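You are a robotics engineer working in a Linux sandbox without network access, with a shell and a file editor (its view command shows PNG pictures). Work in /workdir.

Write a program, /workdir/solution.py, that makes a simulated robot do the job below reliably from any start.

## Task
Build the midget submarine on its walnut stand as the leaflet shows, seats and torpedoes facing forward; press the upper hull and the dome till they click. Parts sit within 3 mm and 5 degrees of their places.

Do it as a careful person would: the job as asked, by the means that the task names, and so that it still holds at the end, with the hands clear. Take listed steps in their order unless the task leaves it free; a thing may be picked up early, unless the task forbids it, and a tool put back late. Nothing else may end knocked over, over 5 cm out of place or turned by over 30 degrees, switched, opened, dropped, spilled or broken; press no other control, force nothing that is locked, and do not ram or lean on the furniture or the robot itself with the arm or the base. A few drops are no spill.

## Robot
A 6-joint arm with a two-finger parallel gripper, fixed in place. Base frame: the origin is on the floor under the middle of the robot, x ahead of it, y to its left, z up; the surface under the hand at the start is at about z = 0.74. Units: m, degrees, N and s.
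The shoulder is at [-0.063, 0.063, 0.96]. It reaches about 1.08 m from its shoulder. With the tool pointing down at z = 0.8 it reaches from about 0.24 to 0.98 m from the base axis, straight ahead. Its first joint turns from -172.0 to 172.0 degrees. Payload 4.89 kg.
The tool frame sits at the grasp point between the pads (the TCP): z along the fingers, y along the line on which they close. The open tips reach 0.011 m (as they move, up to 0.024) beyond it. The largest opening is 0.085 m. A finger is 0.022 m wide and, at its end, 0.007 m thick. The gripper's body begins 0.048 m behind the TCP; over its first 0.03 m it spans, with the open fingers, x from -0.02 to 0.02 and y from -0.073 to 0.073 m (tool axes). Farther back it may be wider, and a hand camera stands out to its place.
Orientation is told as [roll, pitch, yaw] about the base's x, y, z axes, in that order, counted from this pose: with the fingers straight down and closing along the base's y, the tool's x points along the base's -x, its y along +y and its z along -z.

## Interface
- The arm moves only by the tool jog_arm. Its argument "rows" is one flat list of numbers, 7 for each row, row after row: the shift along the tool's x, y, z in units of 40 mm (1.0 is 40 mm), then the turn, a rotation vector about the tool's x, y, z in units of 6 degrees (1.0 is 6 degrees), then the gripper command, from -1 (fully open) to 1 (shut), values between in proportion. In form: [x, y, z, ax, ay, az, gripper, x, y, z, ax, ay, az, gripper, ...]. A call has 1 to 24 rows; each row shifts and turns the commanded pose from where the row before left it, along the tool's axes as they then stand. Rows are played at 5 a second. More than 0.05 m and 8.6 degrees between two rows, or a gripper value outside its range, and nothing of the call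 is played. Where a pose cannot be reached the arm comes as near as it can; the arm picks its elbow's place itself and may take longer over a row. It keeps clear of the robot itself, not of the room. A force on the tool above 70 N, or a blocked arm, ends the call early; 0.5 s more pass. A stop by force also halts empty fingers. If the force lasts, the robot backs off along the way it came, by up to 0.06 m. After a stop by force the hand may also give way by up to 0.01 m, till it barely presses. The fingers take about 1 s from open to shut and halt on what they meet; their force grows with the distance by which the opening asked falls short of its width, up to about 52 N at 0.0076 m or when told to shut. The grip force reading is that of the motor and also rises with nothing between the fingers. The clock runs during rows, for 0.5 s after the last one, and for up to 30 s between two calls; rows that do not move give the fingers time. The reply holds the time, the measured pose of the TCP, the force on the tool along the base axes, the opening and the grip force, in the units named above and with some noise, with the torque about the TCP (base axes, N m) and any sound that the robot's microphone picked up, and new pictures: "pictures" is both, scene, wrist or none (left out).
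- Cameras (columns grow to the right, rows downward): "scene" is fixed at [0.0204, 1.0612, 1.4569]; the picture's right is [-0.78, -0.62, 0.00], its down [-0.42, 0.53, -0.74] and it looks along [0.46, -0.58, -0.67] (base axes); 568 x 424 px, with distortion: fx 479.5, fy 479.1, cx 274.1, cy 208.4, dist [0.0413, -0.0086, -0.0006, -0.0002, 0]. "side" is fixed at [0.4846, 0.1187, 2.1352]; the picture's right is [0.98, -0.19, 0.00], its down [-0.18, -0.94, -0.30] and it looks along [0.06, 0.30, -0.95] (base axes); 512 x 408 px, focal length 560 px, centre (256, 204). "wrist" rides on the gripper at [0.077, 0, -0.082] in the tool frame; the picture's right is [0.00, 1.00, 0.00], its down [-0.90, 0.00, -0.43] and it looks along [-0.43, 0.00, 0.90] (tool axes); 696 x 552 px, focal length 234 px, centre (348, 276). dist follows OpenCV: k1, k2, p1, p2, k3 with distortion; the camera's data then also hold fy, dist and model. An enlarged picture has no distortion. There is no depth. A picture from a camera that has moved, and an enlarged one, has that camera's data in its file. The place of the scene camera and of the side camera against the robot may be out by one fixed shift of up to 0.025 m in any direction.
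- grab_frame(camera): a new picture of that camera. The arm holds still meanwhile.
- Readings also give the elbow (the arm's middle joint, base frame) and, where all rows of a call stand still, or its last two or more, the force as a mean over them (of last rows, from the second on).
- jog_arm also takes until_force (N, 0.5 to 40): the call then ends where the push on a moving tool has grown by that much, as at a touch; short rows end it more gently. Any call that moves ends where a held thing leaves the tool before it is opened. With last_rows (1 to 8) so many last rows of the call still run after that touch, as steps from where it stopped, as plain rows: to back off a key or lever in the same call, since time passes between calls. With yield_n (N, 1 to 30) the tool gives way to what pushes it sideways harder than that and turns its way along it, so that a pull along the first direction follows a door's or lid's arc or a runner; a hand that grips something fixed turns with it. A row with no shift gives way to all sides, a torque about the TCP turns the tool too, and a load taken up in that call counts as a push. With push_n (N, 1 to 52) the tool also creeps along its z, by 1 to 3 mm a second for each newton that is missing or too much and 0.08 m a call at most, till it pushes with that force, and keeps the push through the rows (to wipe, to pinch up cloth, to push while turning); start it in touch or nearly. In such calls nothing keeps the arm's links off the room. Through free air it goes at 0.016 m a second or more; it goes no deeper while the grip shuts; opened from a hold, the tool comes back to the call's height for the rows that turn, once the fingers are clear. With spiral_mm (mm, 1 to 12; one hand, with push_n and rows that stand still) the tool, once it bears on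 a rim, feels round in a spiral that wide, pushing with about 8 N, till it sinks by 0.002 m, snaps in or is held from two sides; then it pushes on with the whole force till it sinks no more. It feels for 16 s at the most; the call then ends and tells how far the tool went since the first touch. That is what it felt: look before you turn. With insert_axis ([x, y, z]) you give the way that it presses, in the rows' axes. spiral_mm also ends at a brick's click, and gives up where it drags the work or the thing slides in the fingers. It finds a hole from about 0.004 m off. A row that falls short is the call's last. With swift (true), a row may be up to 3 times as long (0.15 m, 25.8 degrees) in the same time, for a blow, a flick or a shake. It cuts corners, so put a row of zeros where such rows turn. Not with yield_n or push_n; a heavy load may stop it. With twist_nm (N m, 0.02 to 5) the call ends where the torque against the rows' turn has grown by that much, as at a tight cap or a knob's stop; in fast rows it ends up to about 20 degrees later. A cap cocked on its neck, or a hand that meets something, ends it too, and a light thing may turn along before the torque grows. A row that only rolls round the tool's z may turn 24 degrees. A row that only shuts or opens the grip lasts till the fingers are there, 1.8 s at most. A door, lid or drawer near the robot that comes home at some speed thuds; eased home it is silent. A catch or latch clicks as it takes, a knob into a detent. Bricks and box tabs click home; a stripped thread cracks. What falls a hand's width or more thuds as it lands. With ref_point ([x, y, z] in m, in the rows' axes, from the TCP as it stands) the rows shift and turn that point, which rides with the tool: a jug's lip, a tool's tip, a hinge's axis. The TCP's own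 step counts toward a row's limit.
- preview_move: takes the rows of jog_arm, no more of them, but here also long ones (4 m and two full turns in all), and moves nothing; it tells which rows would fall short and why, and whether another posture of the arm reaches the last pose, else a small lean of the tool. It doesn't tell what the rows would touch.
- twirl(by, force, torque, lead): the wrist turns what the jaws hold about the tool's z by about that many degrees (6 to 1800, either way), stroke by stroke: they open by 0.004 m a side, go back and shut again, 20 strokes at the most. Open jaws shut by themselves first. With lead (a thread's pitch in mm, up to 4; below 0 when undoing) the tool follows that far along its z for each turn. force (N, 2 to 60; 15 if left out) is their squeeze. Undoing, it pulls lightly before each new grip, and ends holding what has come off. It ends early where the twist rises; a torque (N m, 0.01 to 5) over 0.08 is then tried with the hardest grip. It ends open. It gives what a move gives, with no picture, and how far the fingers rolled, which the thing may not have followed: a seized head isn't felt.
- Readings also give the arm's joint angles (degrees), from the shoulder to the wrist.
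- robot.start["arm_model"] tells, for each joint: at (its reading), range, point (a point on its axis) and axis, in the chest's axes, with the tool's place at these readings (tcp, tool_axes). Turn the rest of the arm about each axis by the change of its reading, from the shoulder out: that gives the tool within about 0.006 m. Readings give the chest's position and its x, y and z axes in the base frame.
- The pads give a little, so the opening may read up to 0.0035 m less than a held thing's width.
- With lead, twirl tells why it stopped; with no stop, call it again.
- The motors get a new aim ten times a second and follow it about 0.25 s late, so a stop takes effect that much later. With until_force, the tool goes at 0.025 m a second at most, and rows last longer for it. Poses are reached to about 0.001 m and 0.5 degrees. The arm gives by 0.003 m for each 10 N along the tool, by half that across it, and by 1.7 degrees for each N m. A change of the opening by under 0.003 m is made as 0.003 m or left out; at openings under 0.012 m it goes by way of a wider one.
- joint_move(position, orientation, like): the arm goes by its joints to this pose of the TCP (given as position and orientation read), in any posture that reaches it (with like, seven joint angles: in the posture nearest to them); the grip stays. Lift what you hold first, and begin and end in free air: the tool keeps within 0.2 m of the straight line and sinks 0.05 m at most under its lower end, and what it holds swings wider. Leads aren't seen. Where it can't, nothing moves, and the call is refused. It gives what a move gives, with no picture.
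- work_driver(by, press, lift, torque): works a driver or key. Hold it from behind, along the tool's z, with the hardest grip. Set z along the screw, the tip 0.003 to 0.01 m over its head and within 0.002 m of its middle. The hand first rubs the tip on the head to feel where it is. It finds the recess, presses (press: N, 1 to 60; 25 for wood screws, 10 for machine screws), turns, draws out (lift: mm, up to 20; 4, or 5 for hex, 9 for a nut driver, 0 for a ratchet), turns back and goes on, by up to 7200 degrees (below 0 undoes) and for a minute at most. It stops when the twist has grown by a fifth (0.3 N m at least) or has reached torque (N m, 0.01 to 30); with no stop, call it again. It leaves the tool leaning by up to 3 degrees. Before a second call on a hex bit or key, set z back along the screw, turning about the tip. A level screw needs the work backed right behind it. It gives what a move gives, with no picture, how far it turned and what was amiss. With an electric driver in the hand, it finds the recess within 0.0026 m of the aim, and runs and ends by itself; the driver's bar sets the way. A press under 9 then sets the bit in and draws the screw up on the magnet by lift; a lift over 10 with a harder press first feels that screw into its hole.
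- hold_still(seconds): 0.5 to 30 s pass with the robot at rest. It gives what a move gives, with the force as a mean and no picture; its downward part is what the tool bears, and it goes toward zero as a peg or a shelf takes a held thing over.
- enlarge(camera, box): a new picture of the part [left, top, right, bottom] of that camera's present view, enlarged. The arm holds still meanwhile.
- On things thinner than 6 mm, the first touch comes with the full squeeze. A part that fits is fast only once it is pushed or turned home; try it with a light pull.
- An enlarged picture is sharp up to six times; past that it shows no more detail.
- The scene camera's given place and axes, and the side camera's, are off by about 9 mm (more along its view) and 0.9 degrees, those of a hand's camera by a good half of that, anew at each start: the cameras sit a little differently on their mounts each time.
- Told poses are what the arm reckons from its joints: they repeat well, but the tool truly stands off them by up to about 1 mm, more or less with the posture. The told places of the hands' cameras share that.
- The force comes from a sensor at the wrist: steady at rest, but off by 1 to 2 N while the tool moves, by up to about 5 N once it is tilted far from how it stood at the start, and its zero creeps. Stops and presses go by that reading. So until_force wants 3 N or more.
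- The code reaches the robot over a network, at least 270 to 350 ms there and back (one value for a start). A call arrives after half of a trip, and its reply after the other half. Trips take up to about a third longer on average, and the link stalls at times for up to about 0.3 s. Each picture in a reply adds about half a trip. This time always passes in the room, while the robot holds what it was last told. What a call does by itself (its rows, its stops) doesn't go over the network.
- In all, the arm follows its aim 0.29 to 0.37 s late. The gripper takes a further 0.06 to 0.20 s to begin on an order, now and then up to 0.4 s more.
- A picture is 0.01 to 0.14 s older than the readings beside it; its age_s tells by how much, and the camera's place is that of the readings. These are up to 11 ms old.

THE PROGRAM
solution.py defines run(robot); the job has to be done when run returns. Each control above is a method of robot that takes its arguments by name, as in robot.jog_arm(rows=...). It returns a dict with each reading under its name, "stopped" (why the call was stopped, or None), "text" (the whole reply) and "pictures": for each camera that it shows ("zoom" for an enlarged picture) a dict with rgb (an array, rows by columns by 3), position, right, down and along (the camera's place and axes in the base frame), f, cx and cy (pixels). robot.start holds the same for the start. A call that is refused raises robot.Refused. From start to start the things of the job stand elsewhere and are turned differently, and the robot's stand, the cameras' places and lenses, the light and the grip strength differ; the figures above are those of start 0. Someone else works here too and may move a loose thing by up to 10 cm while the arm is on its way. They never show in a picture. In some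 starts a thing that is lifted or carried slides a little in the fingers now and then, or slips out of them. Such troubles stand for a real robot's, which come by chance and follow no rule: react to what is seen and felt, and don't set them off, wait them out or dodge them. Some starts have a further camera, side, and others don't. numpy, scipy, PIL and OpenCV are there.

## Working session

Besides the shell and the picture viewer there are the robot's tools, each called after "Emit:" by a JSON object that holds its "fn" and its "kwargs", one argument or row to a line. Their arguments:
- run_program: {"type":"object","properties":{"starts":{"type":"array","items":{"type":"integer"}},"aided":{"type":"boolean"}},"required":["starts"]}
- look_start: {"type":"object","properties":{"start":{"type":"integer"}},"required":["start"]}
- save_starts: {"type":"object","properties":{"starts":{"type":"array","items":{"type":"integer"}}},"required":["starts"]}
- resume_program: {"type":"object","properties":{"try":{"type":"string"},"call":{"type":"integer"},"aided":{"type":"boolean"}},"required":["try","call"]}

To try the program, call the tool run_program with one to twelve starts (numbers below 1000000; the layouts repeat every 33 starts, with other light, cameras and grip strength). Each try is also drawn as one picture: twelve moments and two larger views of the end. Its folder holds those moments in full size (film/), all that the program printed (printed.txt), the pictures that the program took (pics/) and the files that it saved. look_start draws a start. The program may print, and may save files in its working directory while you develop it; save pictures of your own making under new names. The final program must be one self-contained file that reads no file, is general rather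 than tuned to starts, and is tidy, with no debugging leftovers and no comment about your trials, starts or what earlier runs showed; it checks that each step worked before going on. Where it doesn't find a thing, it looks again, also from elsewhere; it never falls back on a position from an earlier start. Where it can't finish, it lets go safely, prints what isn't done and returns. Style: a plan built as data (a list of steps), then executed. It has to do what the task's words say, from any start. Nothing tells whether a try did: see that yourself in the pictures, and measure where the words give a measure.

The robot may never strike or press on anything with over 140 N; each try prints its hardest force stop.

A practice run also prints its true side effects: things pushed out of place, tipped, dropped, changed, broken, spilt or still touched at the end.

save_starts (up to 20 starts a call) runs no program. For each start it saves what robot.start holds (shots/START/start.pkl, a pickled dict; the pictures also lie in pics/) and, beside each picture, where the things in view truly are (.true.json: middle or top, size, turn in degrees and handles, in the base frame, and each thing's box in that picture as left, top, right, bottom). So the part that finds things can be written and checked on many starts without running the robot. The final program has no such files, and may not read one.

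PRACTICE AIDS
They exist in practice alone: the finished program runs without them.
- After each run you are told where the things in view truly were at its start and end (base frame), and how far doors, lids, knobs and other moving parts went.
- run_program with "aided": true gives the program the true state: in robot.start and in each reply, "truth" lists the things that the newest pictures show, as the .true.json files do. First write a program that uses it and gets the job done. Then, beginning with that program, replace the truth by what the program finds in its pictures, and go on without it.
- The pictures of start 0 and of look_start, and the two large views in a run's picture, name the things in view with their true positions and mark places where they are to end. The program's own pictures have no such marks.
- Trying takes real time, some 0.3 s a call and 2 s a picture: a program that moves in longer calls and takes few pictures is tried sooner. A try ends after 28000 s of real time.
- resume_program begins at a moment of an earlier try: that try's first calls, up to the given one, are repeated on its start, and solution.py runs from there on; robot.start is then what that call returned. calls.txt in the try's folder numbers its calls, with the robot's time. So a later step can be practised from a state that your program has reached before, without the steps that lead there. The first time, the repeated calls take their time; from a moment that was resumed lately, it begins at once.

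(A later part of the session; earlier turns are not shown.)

View /tmp/lay0.png

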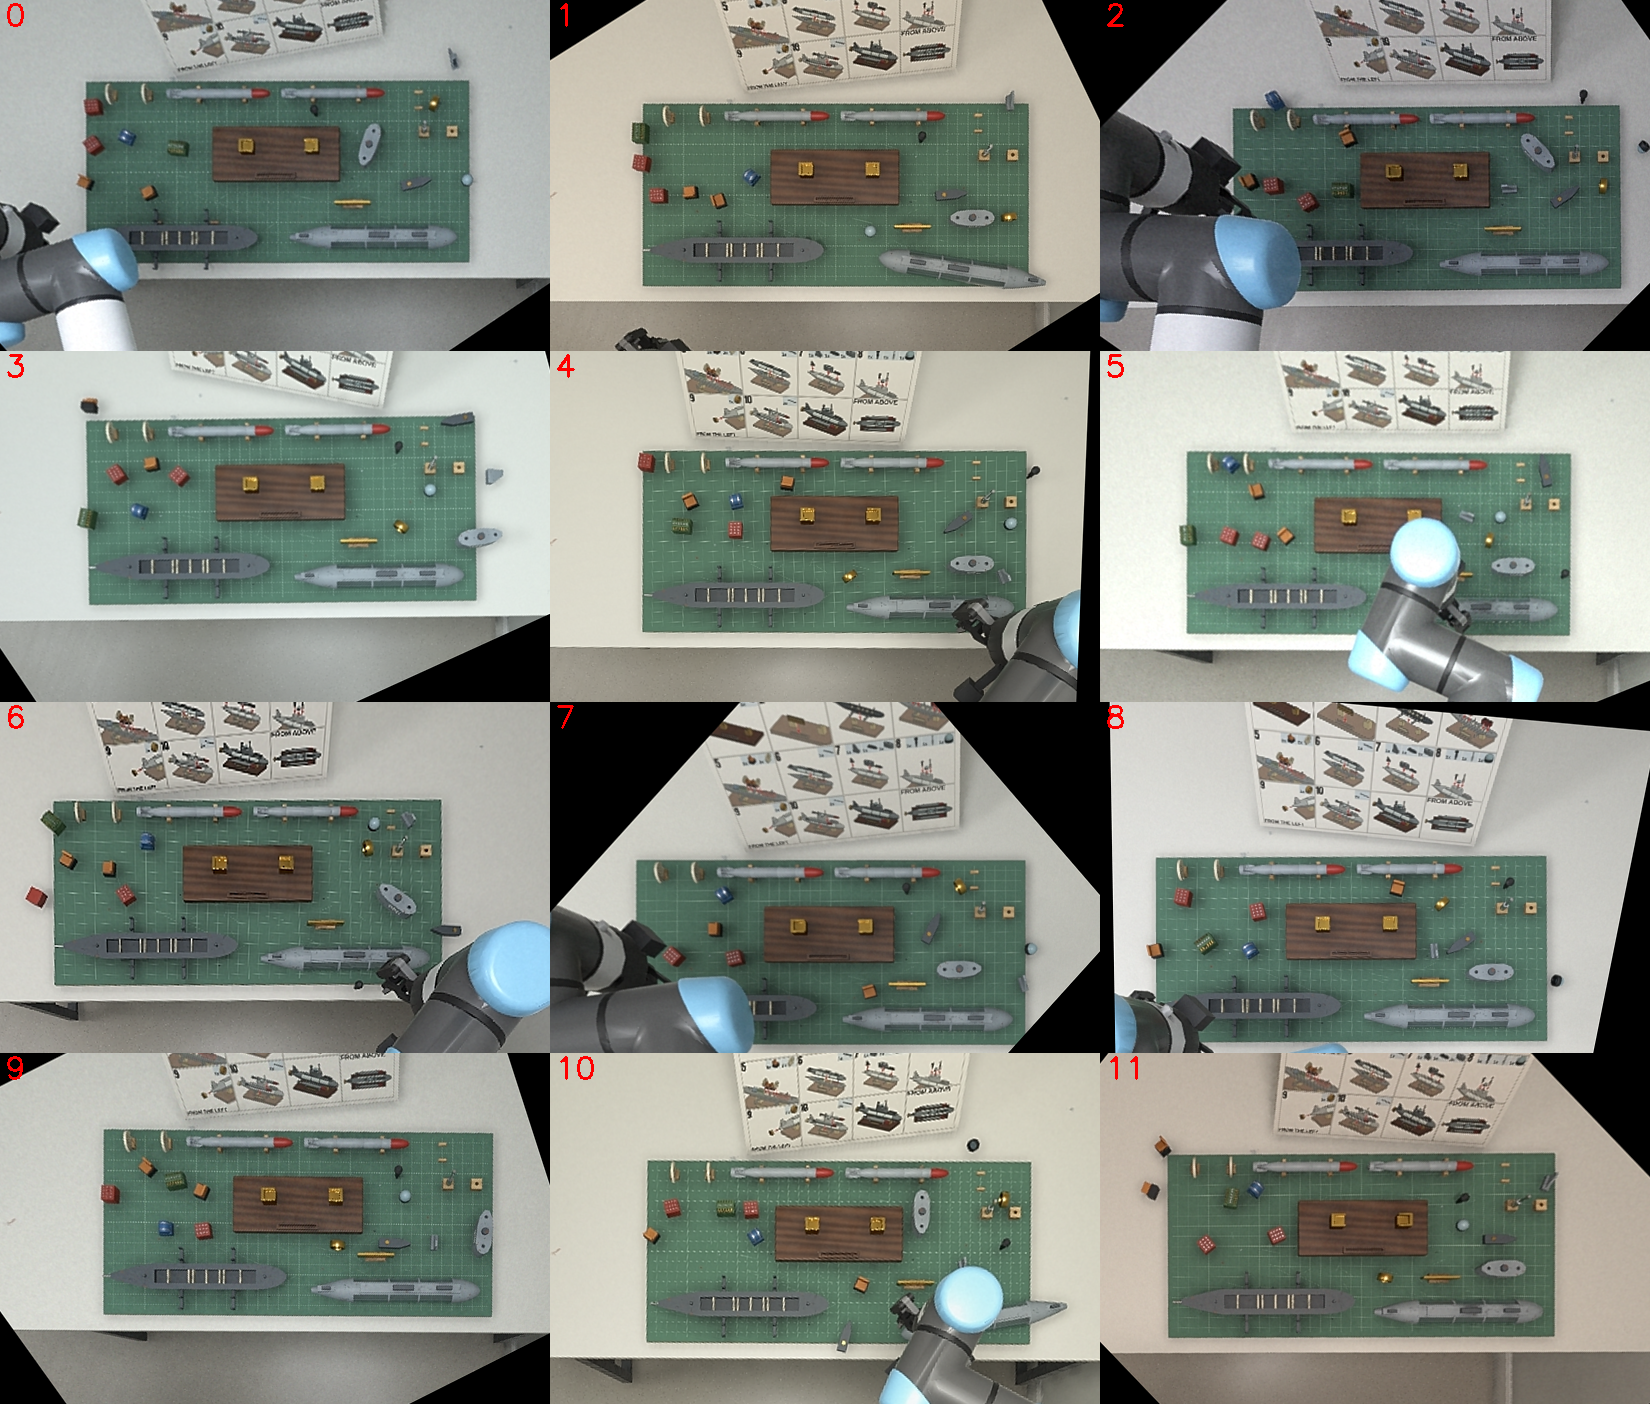

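View /tmp/lay1.png

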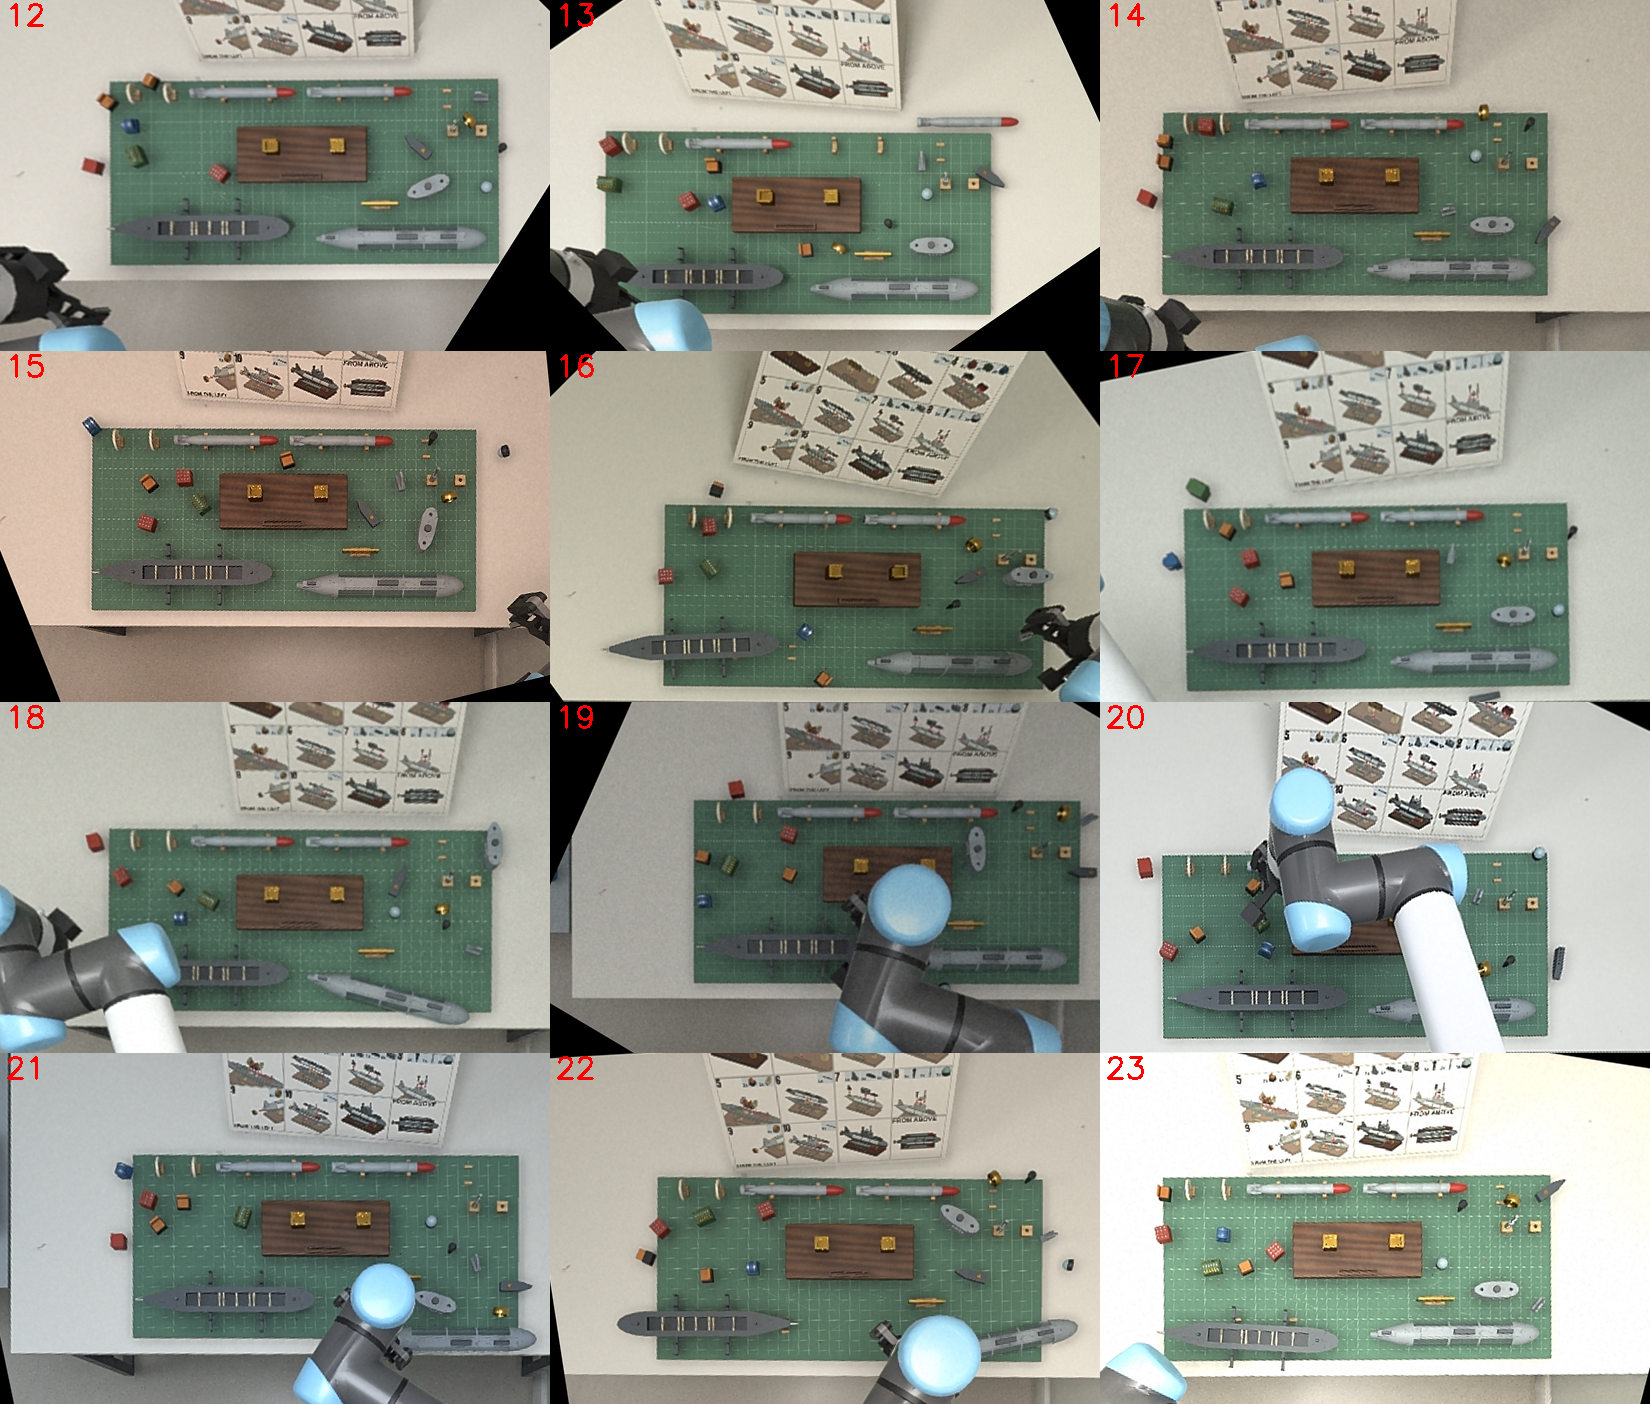

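View /tmp/lay2.png

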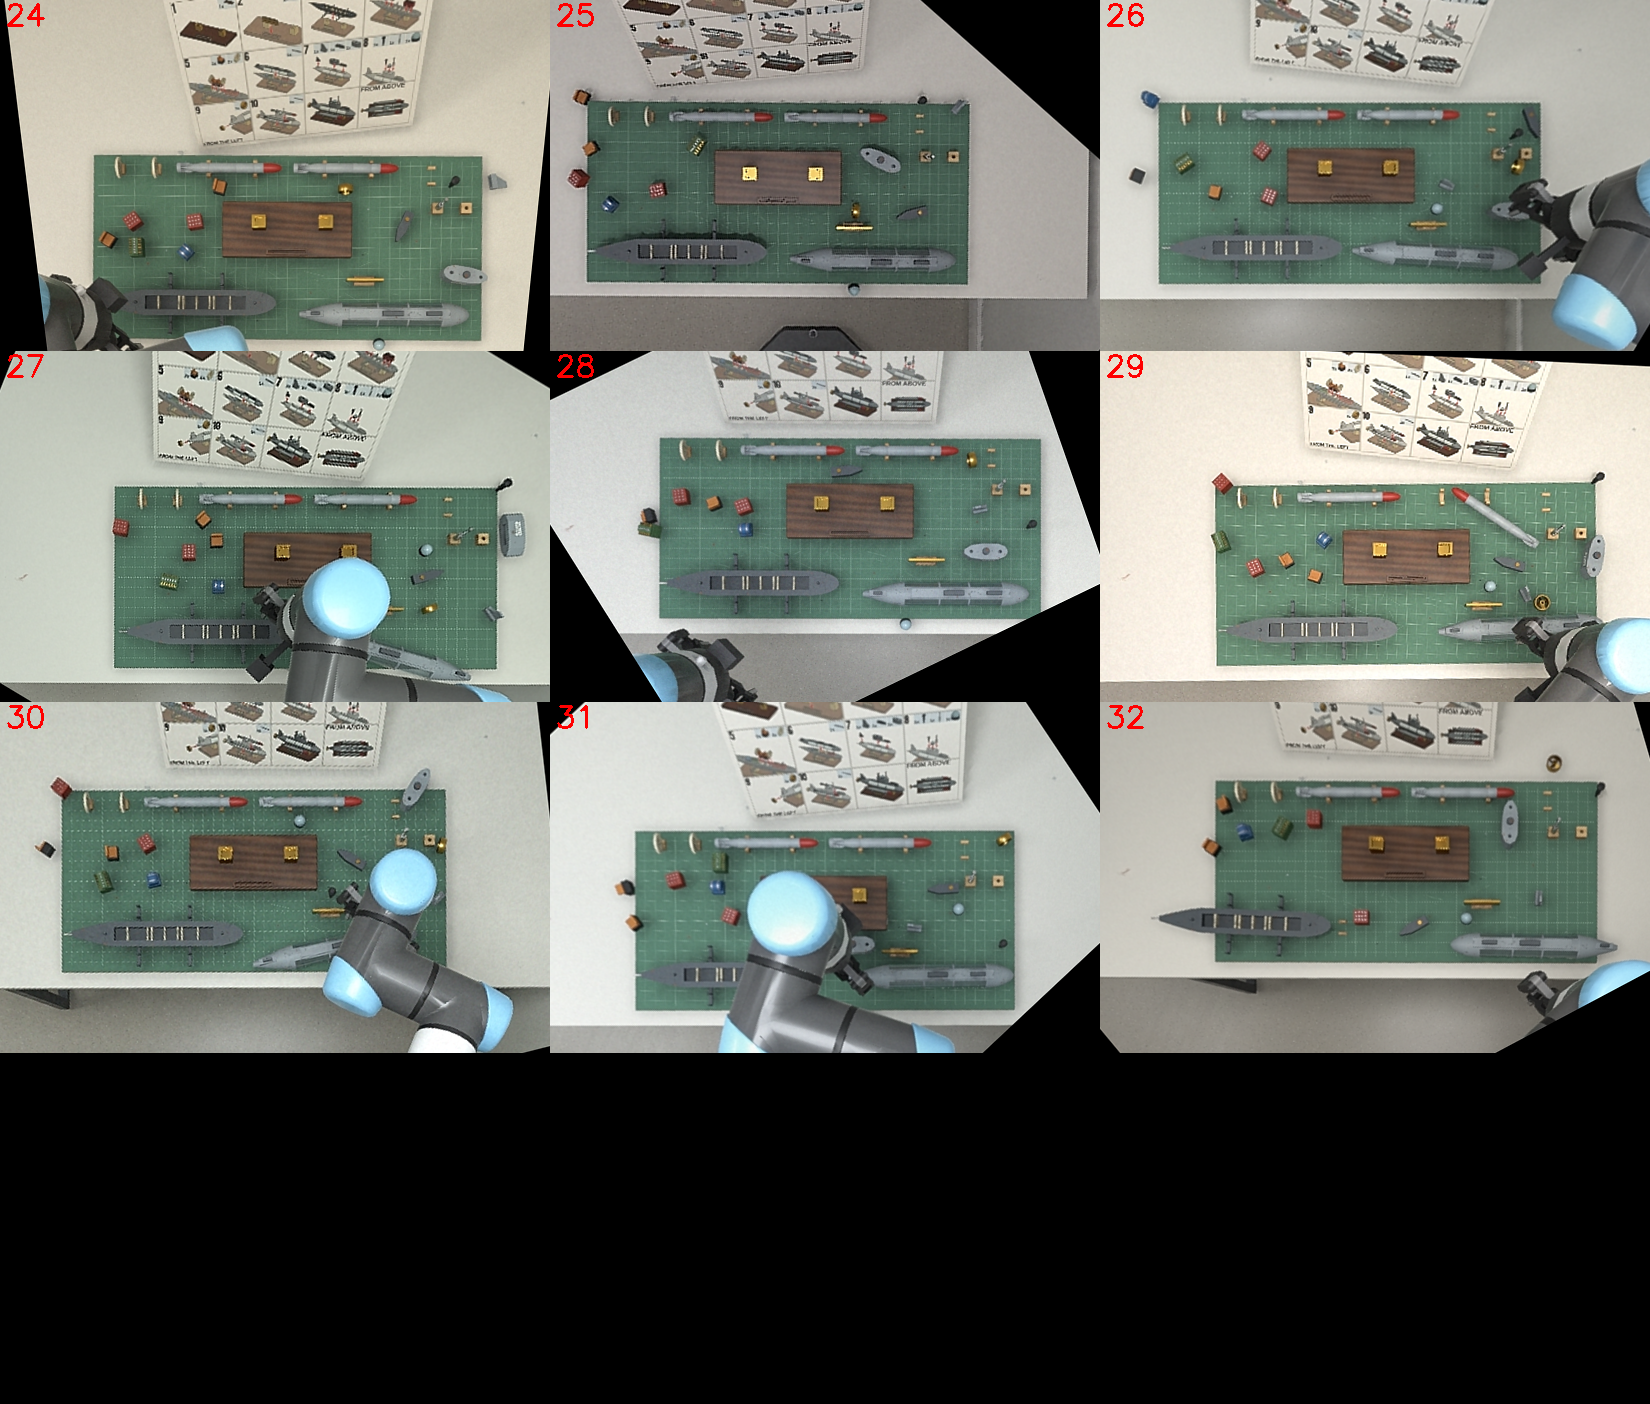

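```bash
mkdir -p /workdir/dev; cd /workdir; cat > solution.py <<'E'
import numpy as np, pickle, time, os, sys
from scipy.spatial.transform import Rotation as Rot
def run(robot):
    print(os.getcwd(), sys.version, os.cpu_count())
    print([k for k in dir(robot) if not k.startswith('_')])
    print(robot.start.keys())
    for t in robot.start.get('truth',[]): print(t)
    t=time.time()
    r=robot.enlarge(camera='side',box=[225,5,325,105]); print(r['text'],r.keys(),time.time()-t, {k:(v if k!='rgb' else v.shape) for k,v in r['pictures']['zoom'].items()})
    r=robot.joint_move(position=[0.55,0.62,1.0],orientation=[0,-25,45]); print(r['text'],time.time()-t)
    r=robot.grab_frame(camera='wrist'); print(r['text'],time.time()-t)
    for b in [[200,120,360,240],[330,120,490,240],[200,220,360,340],[330,220,490,340]]:
        r=robot.enlarge(camera='wrist',box=b); print(r['text'],time.time()-t,{k:(v if k!='rgb' else v.shape) for k,v in r['pictures']['zoom'].items()})
    for t in r.get('truth',[]): print(t)
E
```

```text
(no output)
```

Emit:
{"fn": "run_program", "kwargs": {
  "starts": [0],
  "aided": true
}}

```text
start 0: the program ran to its end; ended at 5 s after 7 calls; force stops 0; side effects: none; picture: runs/003_start0/film.png
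truly, at the start (base frame, m): lower hull middle [0.315, 0.592, 0.77], turned -45.0 degrees; blue electric motor middle [0.395, 0.797, 0.764], turned -160.0 degrees; green diesel engine middle [0.451, 0.709, 0.764], turned 129.0 degrees; cream bulkhead middle [0.482, 0.829, 0.766], turned -45.0 degrees; crew seat middle [0.349, 0.688, 0.764], turned 70.0 degrees; red battery bank middle [0.338, 0.83, 0.762], turned -11.0 degrees; cream bulkhead middle [0.433, 0.878, 0.766], turned -45.0 degrees; crew seat middle [0.274, 0.792, 0.764], turned -160.0 degrees; red battery bank middle [0.391, 0.883, 0.762], turned 142.0 degrees; conning tower middle [0.718, 0.444, 0.769], turned 26.0 degrees; silver periscope middle [0.815, 0.39, 0.785], turned -45.0 degrees; black air mast middle [0.689, 0.565, 0.772], turned 142.0 degrees; bow casing middle [0.734, 0.331, 0.756], turned -31.0 degrees; tail fin middle [0.96, 0.455, 0.748], turned -116.0 degrees; ring propeller middle [0.867, 0.414, 0.764], turned -67.0 degrees; red-nosed torpedo middle [0.584, 0.727, 0.765], turned -45.0 degrees
truly, at the end (base frame, m): lower hull middle [0.315, 0.592, 0.77], turned -45.0 degrees; blue electric motor middle [0.395, 0.797, 0.764], turned -160.0 degrees; green diesel engine middle [0.451, 0.709, 0.764], turned 129.0 degrees; cream bulkhead middle [0.482, 0.829, 0.766], turned -45.0 degrees; crew seat middle [0.349, 0.688, 0.764], turned 70.0 degrees; red battery bank middle [0.338, 0.83, 0.762], turned -11.0 degrees; cream bulkhead middle [0.433, 0.878, 0.766], turned -45.0 degrees; crew seat middle [0.274, 0.792, 0.764], turned -160.0 degrees; red battery bank middle [0.391, 0.883, 0.762], turned 142.0 degrees; conning tower middle [0.718, 0.444, 0.769], turned 26.0 degrees;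 silver periscope middle [0.815, 0.39, 0.785], turned -45.0 degrees; black air mast middle [0.689, 0.565, 0.772], turned 142.0 degrees; bow casing middle [0.734, 0.331, 0.756], turned -31.0 degrees; tail fin middle [0.96, 0.455, 0.748], turned -116.0 degrees; ring propeller middle [0.867, 0.414, 0.764], turned -67.0 degrees; red-nosed torpedo middle [0.584, 0.727, 0.765], turned -45.0 degrees
.7076,  0.7066, -0.001 ]), 'down': array([0.449 , 0.4507, 0.7715]), 'along': array([ 0.5456,  0.5454, -0.6362]), 'f': 1018.2, 'cx': 78.3, 'cy': 258.6, 'age_s': 0.025, 'rgb': (552, 696, 3)}
{'name': 'lower hull', 'centre': [0.315, 0.592, 0.77], 'size': [0.346, 0.119, 0.041], 'yaw': -45.0, 'tilt': 0, 'foot_top_z': [0.75, 0.791]}
{'name': 'blue electric motor', 'centre': [0.395, 0.797, 0.764], 'size': [0.023, 0.025, 0.029], 'yaw': -160.0, 'tilt': 0, 'foot_top_z': [0.75, 0.779]}
{'name': 'green diesel engine', 'centre': [0.451, 0.709, 0.764], 'size': [0.035, 0.025, 0.028], 'yaw': 129.0, 'tilt': 0, 'foot_top_z': [0.75, 0.778]}
{'name': 'cream bulkhead', 'centre': [0.482, 0.829, 0.766], 'size': [0.004, 0.039, 0.032], 'yaw': -45.0, 'tilt': 0, 'foot_top_z': [0.75, 0.782]}
{'name': 'crew seat', 'centre': [0.349, 0.688, 0.764], 'size': [0.021, 0.025, 0.029], 'yaw': 70.0, 'tilt': 0, 'foot_top_z': [0.75, 0.779]}
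{'name': 'red battery bank', 'centre': [0.338, 0.83, 0.762], 'size': [0.027, 0.025, 0.025], 'yaw': -11.0, 'tilt': 0, 'foot_top_z': [0.75, 0.775]}
{'name': 'cream bulkhead', 'centre': [0.433, 0.878, 0.766], 'size': [0.004, 0.039, 0.032], 'yaw': -45.0, 'tilt': 0, 'foot_top_z': [0.75, 0.782]}
{'name': 'crew seat', 'centre': [0.274, 0.792, 0.764], 'size': [0.021, 0.025, 0.029], 'yaw': -160.0, 'tilt': 0, 'foot_top_z': [0.75, 0.779]}
{'name': 'red battery bank', 'centre': [0.391, 0.883, 0.762], 'size': [0.027, 0.025, 0.025], 'yaw': 142.0, 'tilt': 0, 'foot_top_z': [0.75, 0.775]}
{'name': 'conning tower', 'centre': [0.718, 0.444, 0.769], 'size': [0.083, 0.03, 0.038], 'yaw': 26.0, 'tilt': 0, 'foot_top_z': [0.75, 0.788]}
{'name': 'silver periscope', 'centre': [0.815, 0.39, 0.785], 'size': [0.011, 0.011, 0.07], 'yaw': -45.0, 'tilt': 0, 'foot_top_z': [0.75, 0.82]}
{'name': 'black air mast', 'centre': [0.689, 0.565, 0.772], 'size': [0.016, 0.016, 0.044], 'yaw': 142.0, 'tilt': 0, 'foot_top_z': [0.75, 0.794]}
{'name': 'bow casing', 'centre': [0.734, 0.331, 0.756], 'size': [0.062, 0.018, 0.013], 'yaw': -31.0, 'tilt': 0, 'foot_top_z': [0.75, 0.763]}
{'name': 'tail fin', 'centre': [0.96, 0.455, 0.748], 'size': [0.028, 0.013, 0.034], 'yaw': -116.0, 'tilt': 126, 'foot_top_z': [0.726, 0.769]}
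{'name': 'ring propeller', 'centre': [0.867, 0.414, 0.764], 'size': [0.012, 0.03, 0.029], 'yaw': -67.0, 'tilt': 0, 'foot_top_z': [0.75, 0.779]}
{'name': 'red-nosed torpedo', 'centre': [0.584, 0.727, 0.765], 'size': [0.202, 0.017, 0.017], 'yaw': -45.0, 'tilt': 0, 'foot_top_z': [0.756, 0.773]}
```

```bash
cd /workdir; ls -R runs/003_start0; cut -c1-400 runs/003_start0/printed.txt | head -90 | grep -v "^{'name"; cat runs/003_start0/calls.txt
```

```text
runs/003_start0:
calls.txt
film
film.png
pics
printed.txt
solution.py

runs/003_start0/film:
00_0s.png
01_0s.png
02_0s.png
03_0s.png
04_0s.png
05_0s.png
06_5s.png
07_5s.png
08_5s.png
09_5s.png
10_5s.png
11_5s.png

runs/003_start0/pics:
000_scene.json
000_scene.png
000_side.json
000_side.png
000_wrist.json
000_wrist.png
001_zoom.json
001_zoom.png
003_wrist.json
003_wrist.png
004_zoom.json
004_zoom.png
005_zoom.json
005_zoom.png
006_zoom.json
006_zoom.png
007_zoom.json
007_zoom.png
/workdir/runs/003_start0 3.13.15 (main, Aug  5 2026, 12:25:43) [GCC 15.3.0] 2
['Refused', 'start']
dict_keys(['stopped', 'text', 'time_s', 'position', 'orientation', 'wrist_force', 'moment', 'opening', 'finger_force', 'joint angles', 'elbow', 'chest position', 'chest axes', 'truth', 'pictures', 'arm_model'])
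4.08 times; it has an f, cx and cy of its own dict_keys(['stopped', 'text', '4.08 times; it has an f, cx and cy of its own', 'truth', 'pictures']) 0.42250728607177734 {'position': array([0.4846, 0.1187, 2.1352]), 'right': array([ 0.9813, -0.1926,  0.    ]), 'down': array([-0.1835, -0.935 , -0.3035]), 'along': array([ 0.0585,  0.2978, -0.9528]), 'f': 2286.8, 'cx': 178.5, 'cy': 811.9, 'age_s': 0.111
time_s: 2.8
position: [0.5501, 0.6196, 1.0]
orientation: [0.0, -25.0, 45.1]
wrist_force: [1.4, 1.5, 0.0]
moment: [-0.24, 0.17, 0.01]
opening: 0.0851
finger_force: 0.0
joint angles: [41.4, 31.3, 0.0, 80.6, 136.8, 88.4, -3.3]
elbow: [0.2211, 0.151, 1.3229]
chest position: [0.0001, 0.0001, 0.9599]
chest axes: [[1.0, -0.0002, 0.0], [0.0002, 1.0, 0.0], [0.0, 0.0, 1.0]] 1.8957149982452393
taken 2.566236972808838
4.35 times; it has an f, cx and cy of its own 3.2144124507904053 {'position': array([0.476 , 0.5465, 1.0419]), 'right': array([-0.7076,  0.7066, -0.0011]), 'down': array([0.4489, 0.4508, 0.7715]), 'along': array([ 0.5457,  0.5454, -0.6362]), 'f': 1018.2, 'cx': 643.8, 'cy': 693.6, 'age_s': 0.052, 'rgb': (552, 696, 3)}
4.35 times; it has an f, cx and cy of its own 3.870993137359619 {'position': array([0.476 , 0.5465, 1.042 ]), 'right': array([-0.7076,  0.7066, -0.001 ]), 'down': array([0.449 , 0.4507, 0.7715]), 'along': array([ 0.5456,  0.5454, -0.6362]), 'f': 1018.2, 'cx': 78.3, 'cy': 693.6, 'age_s': 0.021, 'rgb': (552, 696, 3)}
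4.35 times; it has an f, cx and cy of its own 4.518559694290161 {'position': array([0.476 , 0.5465, 1.042 ]), 'right': array([-0.7076,  0.7066, -0.0009]), 'down': array([0.449 , 0.4507, 0.7714]), 'along': array([ 0.5456,  0.5454, -0.6362]), 'f': 1018.2, 'cx': 643.8, 'cy': 258.6, 'age_s': 0.023, 'rgb': (552, 696, 3)}
4.35 times; it has an f, cx and cy of its own 5.148609161376953 {'position': array([0.476 , 0.5465, 1.042 ]), 'right': array([-0.7076,  0.7066, -0.001 ]), 'down': array([0.449 , 0.4507, 0.7715]), 'along': array([ 0.5456,  0.5454, -0.6362]), 'f': 1018.2, 'cx': 78.3, 'cy': 258.6, 'age_s': 0.025, 'rgb': (552, 696, 3)}
1 0.2 s enlarge
2 2.8 s joint_move
3 3.1 s grab_frame
4 3.5 s enlarge
5 4.0 s enlarge
6 4.5 s enlarge
7 5.0 s enlarge
```

View /workdir/runs/003_start0/film.png

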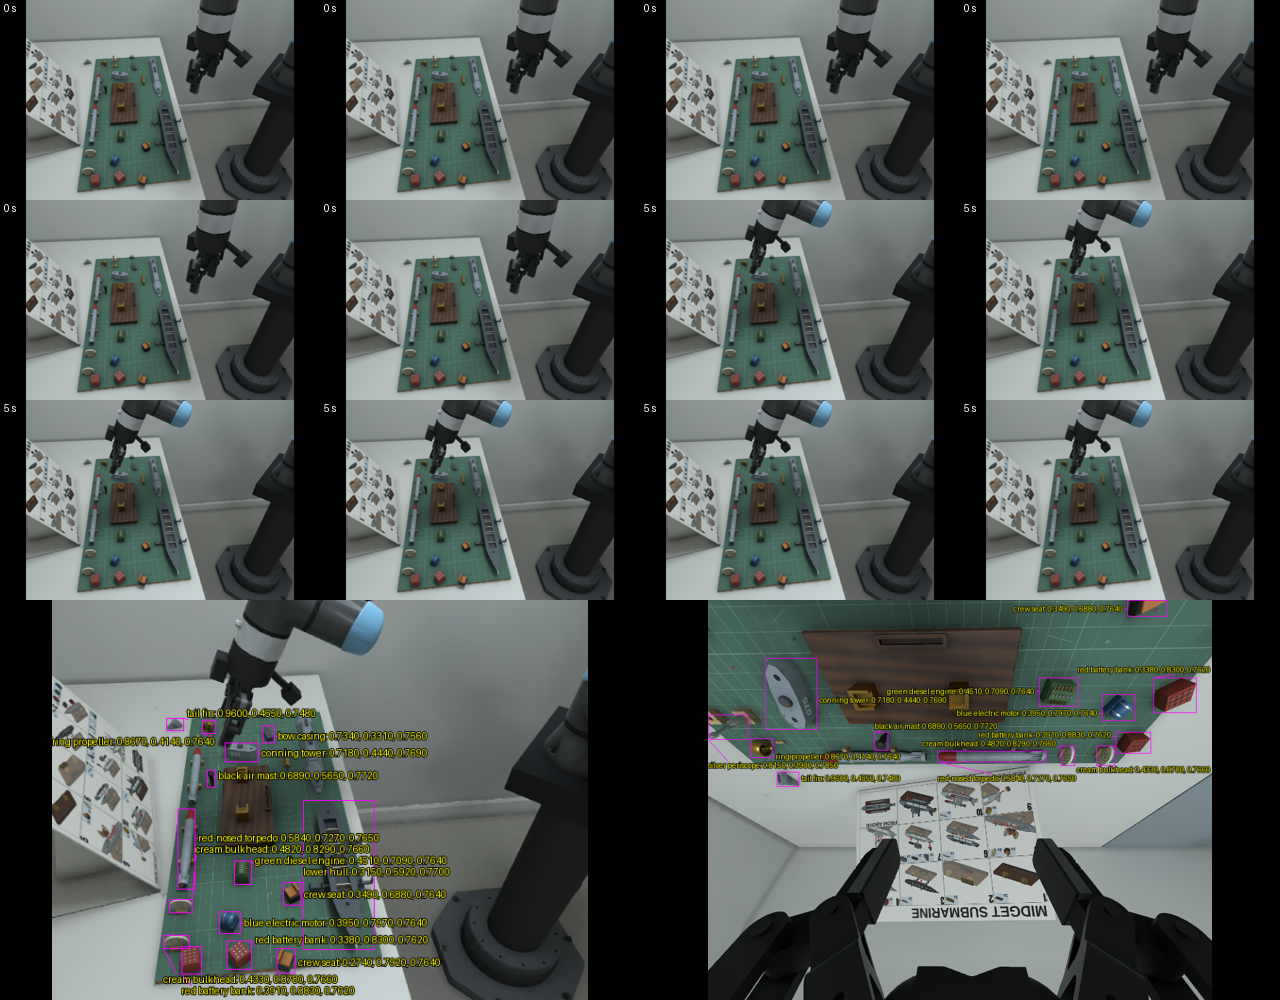

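```bash
cd /workdir; cat > dev/lib.py <<'E'
import numpy as np, pickle, time, os, sys
from scipy.spatial.transform import Rotation as Rot
R0=np.diag([-1.,1,-1])
def rot(axis,deg):
    a=np.array({'x':[1,0,0],'y':[0,1,0],'z':[0,0,1]}[axis] if isinstance(axis,str) else axis,float)
    return Rot.from_rotvec(a/np.linalg.norm(a)*np.radians(deg)).as_matrix()
def R_of(o): return Rot.from_euler('xyz',o,degrees=True).as_matrix()@R0
def o_of(R): return Rot.from_matrix(R@R0).as_euler('xyz',degrees=True)
def uv(u,v,z): return np.array([(u+v)/2**.5,(v-u)/2**.5,z])
CAM=np.array([0.077,0,-0.082])
CAMR=np.array([[0,1,0],[-0.903,0,-0.4297],[-0.4297,0,0.903]])
def proj(p,X):
    X=np.asarray(X,float)-p['position']
    z=X@p['along']
    return np.stack([X@p['right']/z*p['f']+p['cx'],X@p['down']/z*p['f']+p['cy']],-1)
def ray(p,xy):
    xy=np.asarray(xy,float)
    return np.array(p['along'])+np.multiply.outer((xy[...,0]-p['cx'])/p['f'],p['right'])+np.multiply.outer((xy[...,1]-p['cy'])/p['f'],p['down'])
def onz(p,xy,z):
    d=ray(p,xy); return np.array(p['position'])+d*((z-p['position'][2])/d[...,2])[...,None]
class Arm:
    def __init__(s,robot):
        s.r=robot; s.last=robot.start; s.p=np.array(s.last['position']); s.R=R_of(s.last['orientation']); s.g=-1; s.log=[]
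    def upd(s,r):
        s.last=r; return r
    def go(s,p,R=None,g=None,step=0.045,**k):
        R=s.R if R is None else R; p=np.array(p,float)
        if g is not None: s.g=g
        rv=Rot.from_matrix(s.R.T@R).as_rotvec()
        n=max(1,int(np.ceil(max(np.linalg.norm(p-s.p)/step,np.degrees(np.linalg.norm(rv))/8))))
        rows=[];Rc=s.R
        for i in range(n):
            rows.append([*(Rc.T@(p-s.p)/n/0.04),*(np.degrees(rv)/n/6),s.g]); Rc=Rc@Rot.from_rotvec(rv/n).as_matrix()
        for i in range(0,n,24):
            r=s.upd(s.r.jog_arm(rows=[float(x) for x in np.ravel(rows[i:i+24])],**k))
            if r['stopped']: print('STOP',r['stopped']); break
        s.p,s.R=p,R
        if r['stopped']: s.p=np.array(r['position']); s.R=R_of(r['orientation'])
        return r
    def cam(s):
        R=R_of(s.last['orientation']); A=CAMR@R.T
        return dict(position=np.array(s.last['position'])+R@CAM,right=A[0],down=A[1],along=A[2],f=234.1,cx=348,cy=276)
    def zoom(s,X,k=6,tag=None):
        c=proj(s.cam(),X); w,h=696/k,552/k
        l=int(np.clip(round(c[0]-w/2),0,696-w)); t=int(np.clip(round(c[1]-h/2),0,552-h))
        r=s.r.enlarge(camera='wrist',box=[l,t,l+int(w),t+int(h)])
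        p=r['pictures']['zoom']; p['tag']=tag; p['tcp']=s.last['position']; p['ori']=s.last['orientation']; p['box']=[l,t,l+int(w),t+int(h)]
        s.log.append(p); return p
    def look(s,X,yaw,tilt,dist,off=0):
        """camera looks at X, heading yaw, line of sight tilt deg from straight down"""
        R=rot('z',yaw)@rot('y',-(tilt+off-25.45))@R0
        d=rot('z',yaw)@np.array([np.sin(np.radians(tilt)),0,-np.cos(np.radians(tilt))])
        return np.array(X)-d*dist-R@CAM,R
E
cat > solution.py <<'E'
import sys; sys.path.insert(0,'/workdir/dev')
from lib import *
import cv2
def run(robot):
    a=Arm(robot)
    a.go(uv(0,0.85,1.05),rot('z',45)@rot('y',-25)@R0)
    r=robot.grab_frame(camera='wrist'); p1=r['pictures']['wrist']
    a.go(uv(-0.03,0.95,1.02),rot('z',45)@rot('y',-25)@R0)
    print(a.last['text'])
    r=robot.grab_frame(camera='wrist'); p2=r['pictures']['wrist']
    big=np.zeros((552*6,696*6,3),'u1')
    for j in range(1,5):
        for i in range(1,5):
            r=robot.enlarge(camera='wrist',box=[i*116,j*92,i*116+116,j*92+92])
            big[j*552:j*552+552,i*696:i*696+696]=r['pictures']['zoom']['rgb']
    cv2.imwrite('big.png',big[::-1,::-1,::-1])
E
```

```text
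(no output)
```

Emit:
{"fn": "run_program", "kwargs": {
  "starts": [0]
}}

```text
start 0: the program ran to its end; ended at 15 s after 20 calls; force stops 0; side effects: none; picture: runs/004_start0/film.png
truly, at the start (base frame, m): lower hull middle [0.315, 0.592, 0.77], turned -45.0 degrees; blue electric motor middle [0.395, 0.797, 0.764], turned -160.0 degrees; green diesel engine middle [0.451, 0.709, 0.764], turned 129.0 degrees; cream bulkhead middle [0.482, 0.829, 0.766], turned -45.0 degrees; crew seat middle [0.349, 0.688, 0.764], turned 70.0 degrees; red battery bank middle [0.338, 0.83, 0.762], turned -11.0 degrees; cream bulkhead middle [0.433, 0.878, 0.766], turned -45.0 degrees; crew seat middle [0.274, 0.792, 0.764], turned -160.0 degrees; red battery bank middle [0.391, 0.883, 0.762], turned 142.0 degrees; conning tower middle [0.718, 0.444, 0.769], turned 26.0 degrees; silver periscope middle [0.815, 0.39, 0.785], turned -45.0 degrees; black air mast middle [0.689, 0.565, 0.772], turned 142.0 degrees; bow casing middle [0.734, 0.331, 0.756], turned -31.0 degrees; tail fin middle [0.96, 0.455, 0.748], turned -116.0 degrees; ring propeller middle [0.867, 0.414, 0.764], turned -67.0 degrees; red-nosed torpedo middle [0.584, 0.727, 0.765], turned -45.0 degrees
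truly, at the end (base frame, m): lower hull middle [0.315, 0.592, 0.77], turned -45.0 degrees; blue electric motor middle [0.395, 0.797, 0.764], turned -160.0 degrees; green diesel engine middle [0.451, 0.709, 0.764], turned 129.0 degrees; cream bulkhead middle [0.482, 0.829, 0.766], turned -45.0 degrees; crew seat middle [0.349, 0.688, 0.764], turned 70.0 degrees; red battery bank middle [0.338, 0.83, 0.762], turned -11.0 degrees; cream bulkhead middle [0.433, 0.878, 0.766], turned -45.0 degrees; crew seat middle [0.274, 0.792, 0.764], turned -160.0 degrees; red battery bank middle [0.391, 0.883, 0.762], turned 142.0 degrees; conning tower middle [0.718, 0.444, 0.769], turned 26.0 degrees; silver periscope middle [0.815, 0.39, 0.785], turned -45.0 degrees; black air mast middle [0.689, 0.565, 0.772], turned 142.0 degrees; bow casing middle [0.734, 0.331, 0.756], turned -31.0 degrees; tail fin middle [0.96, 0.455, 0.748], turned -116.0 degrees; ring propeller middle [0.867, 0.414, 0.764], turned -67.0 degrees; red-nosed torpedo middle [0.584, 0.727, 0.765], turned -45.0 degrees
time_s: 6.4
position: [0.6509, 0.6929, 1.0199]
orientation: [0.2, -24.9, 45.0]
wrist_force: [0.8, 1.3, 0.0]
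moment: [-0.21, 0.1, -0.02]
opening: 0.0851
finger_force: 0.1
joint angles: [40.5, 48.4, 0.0, 48.2, 121.4, 87.9, -4.1]
elbow: [0.297, 0.2119, 1.2419]
joints allow a turn about the tool's z of: [180.0, -170.0]
chest position: [0.0, 0.0001, 0.9599]
chest axes: [[1.0, 0.0, 0.0], [0.0, 1.0, 0.0], [0.0, 0.0, 1.0]]
```

```bash
cd /workdir; python3 -c "
import cv2,numpy as np
b=cv2.imread('runs/004_start0/big.png')[552:552*5,696:696*5]
cv2.imwrite('/tmp/a.png',cv2.resize(b,None,fx=.7,fy=.7,interpolation=cv2.INTER_AREA))"
```

```text
(no output)
```

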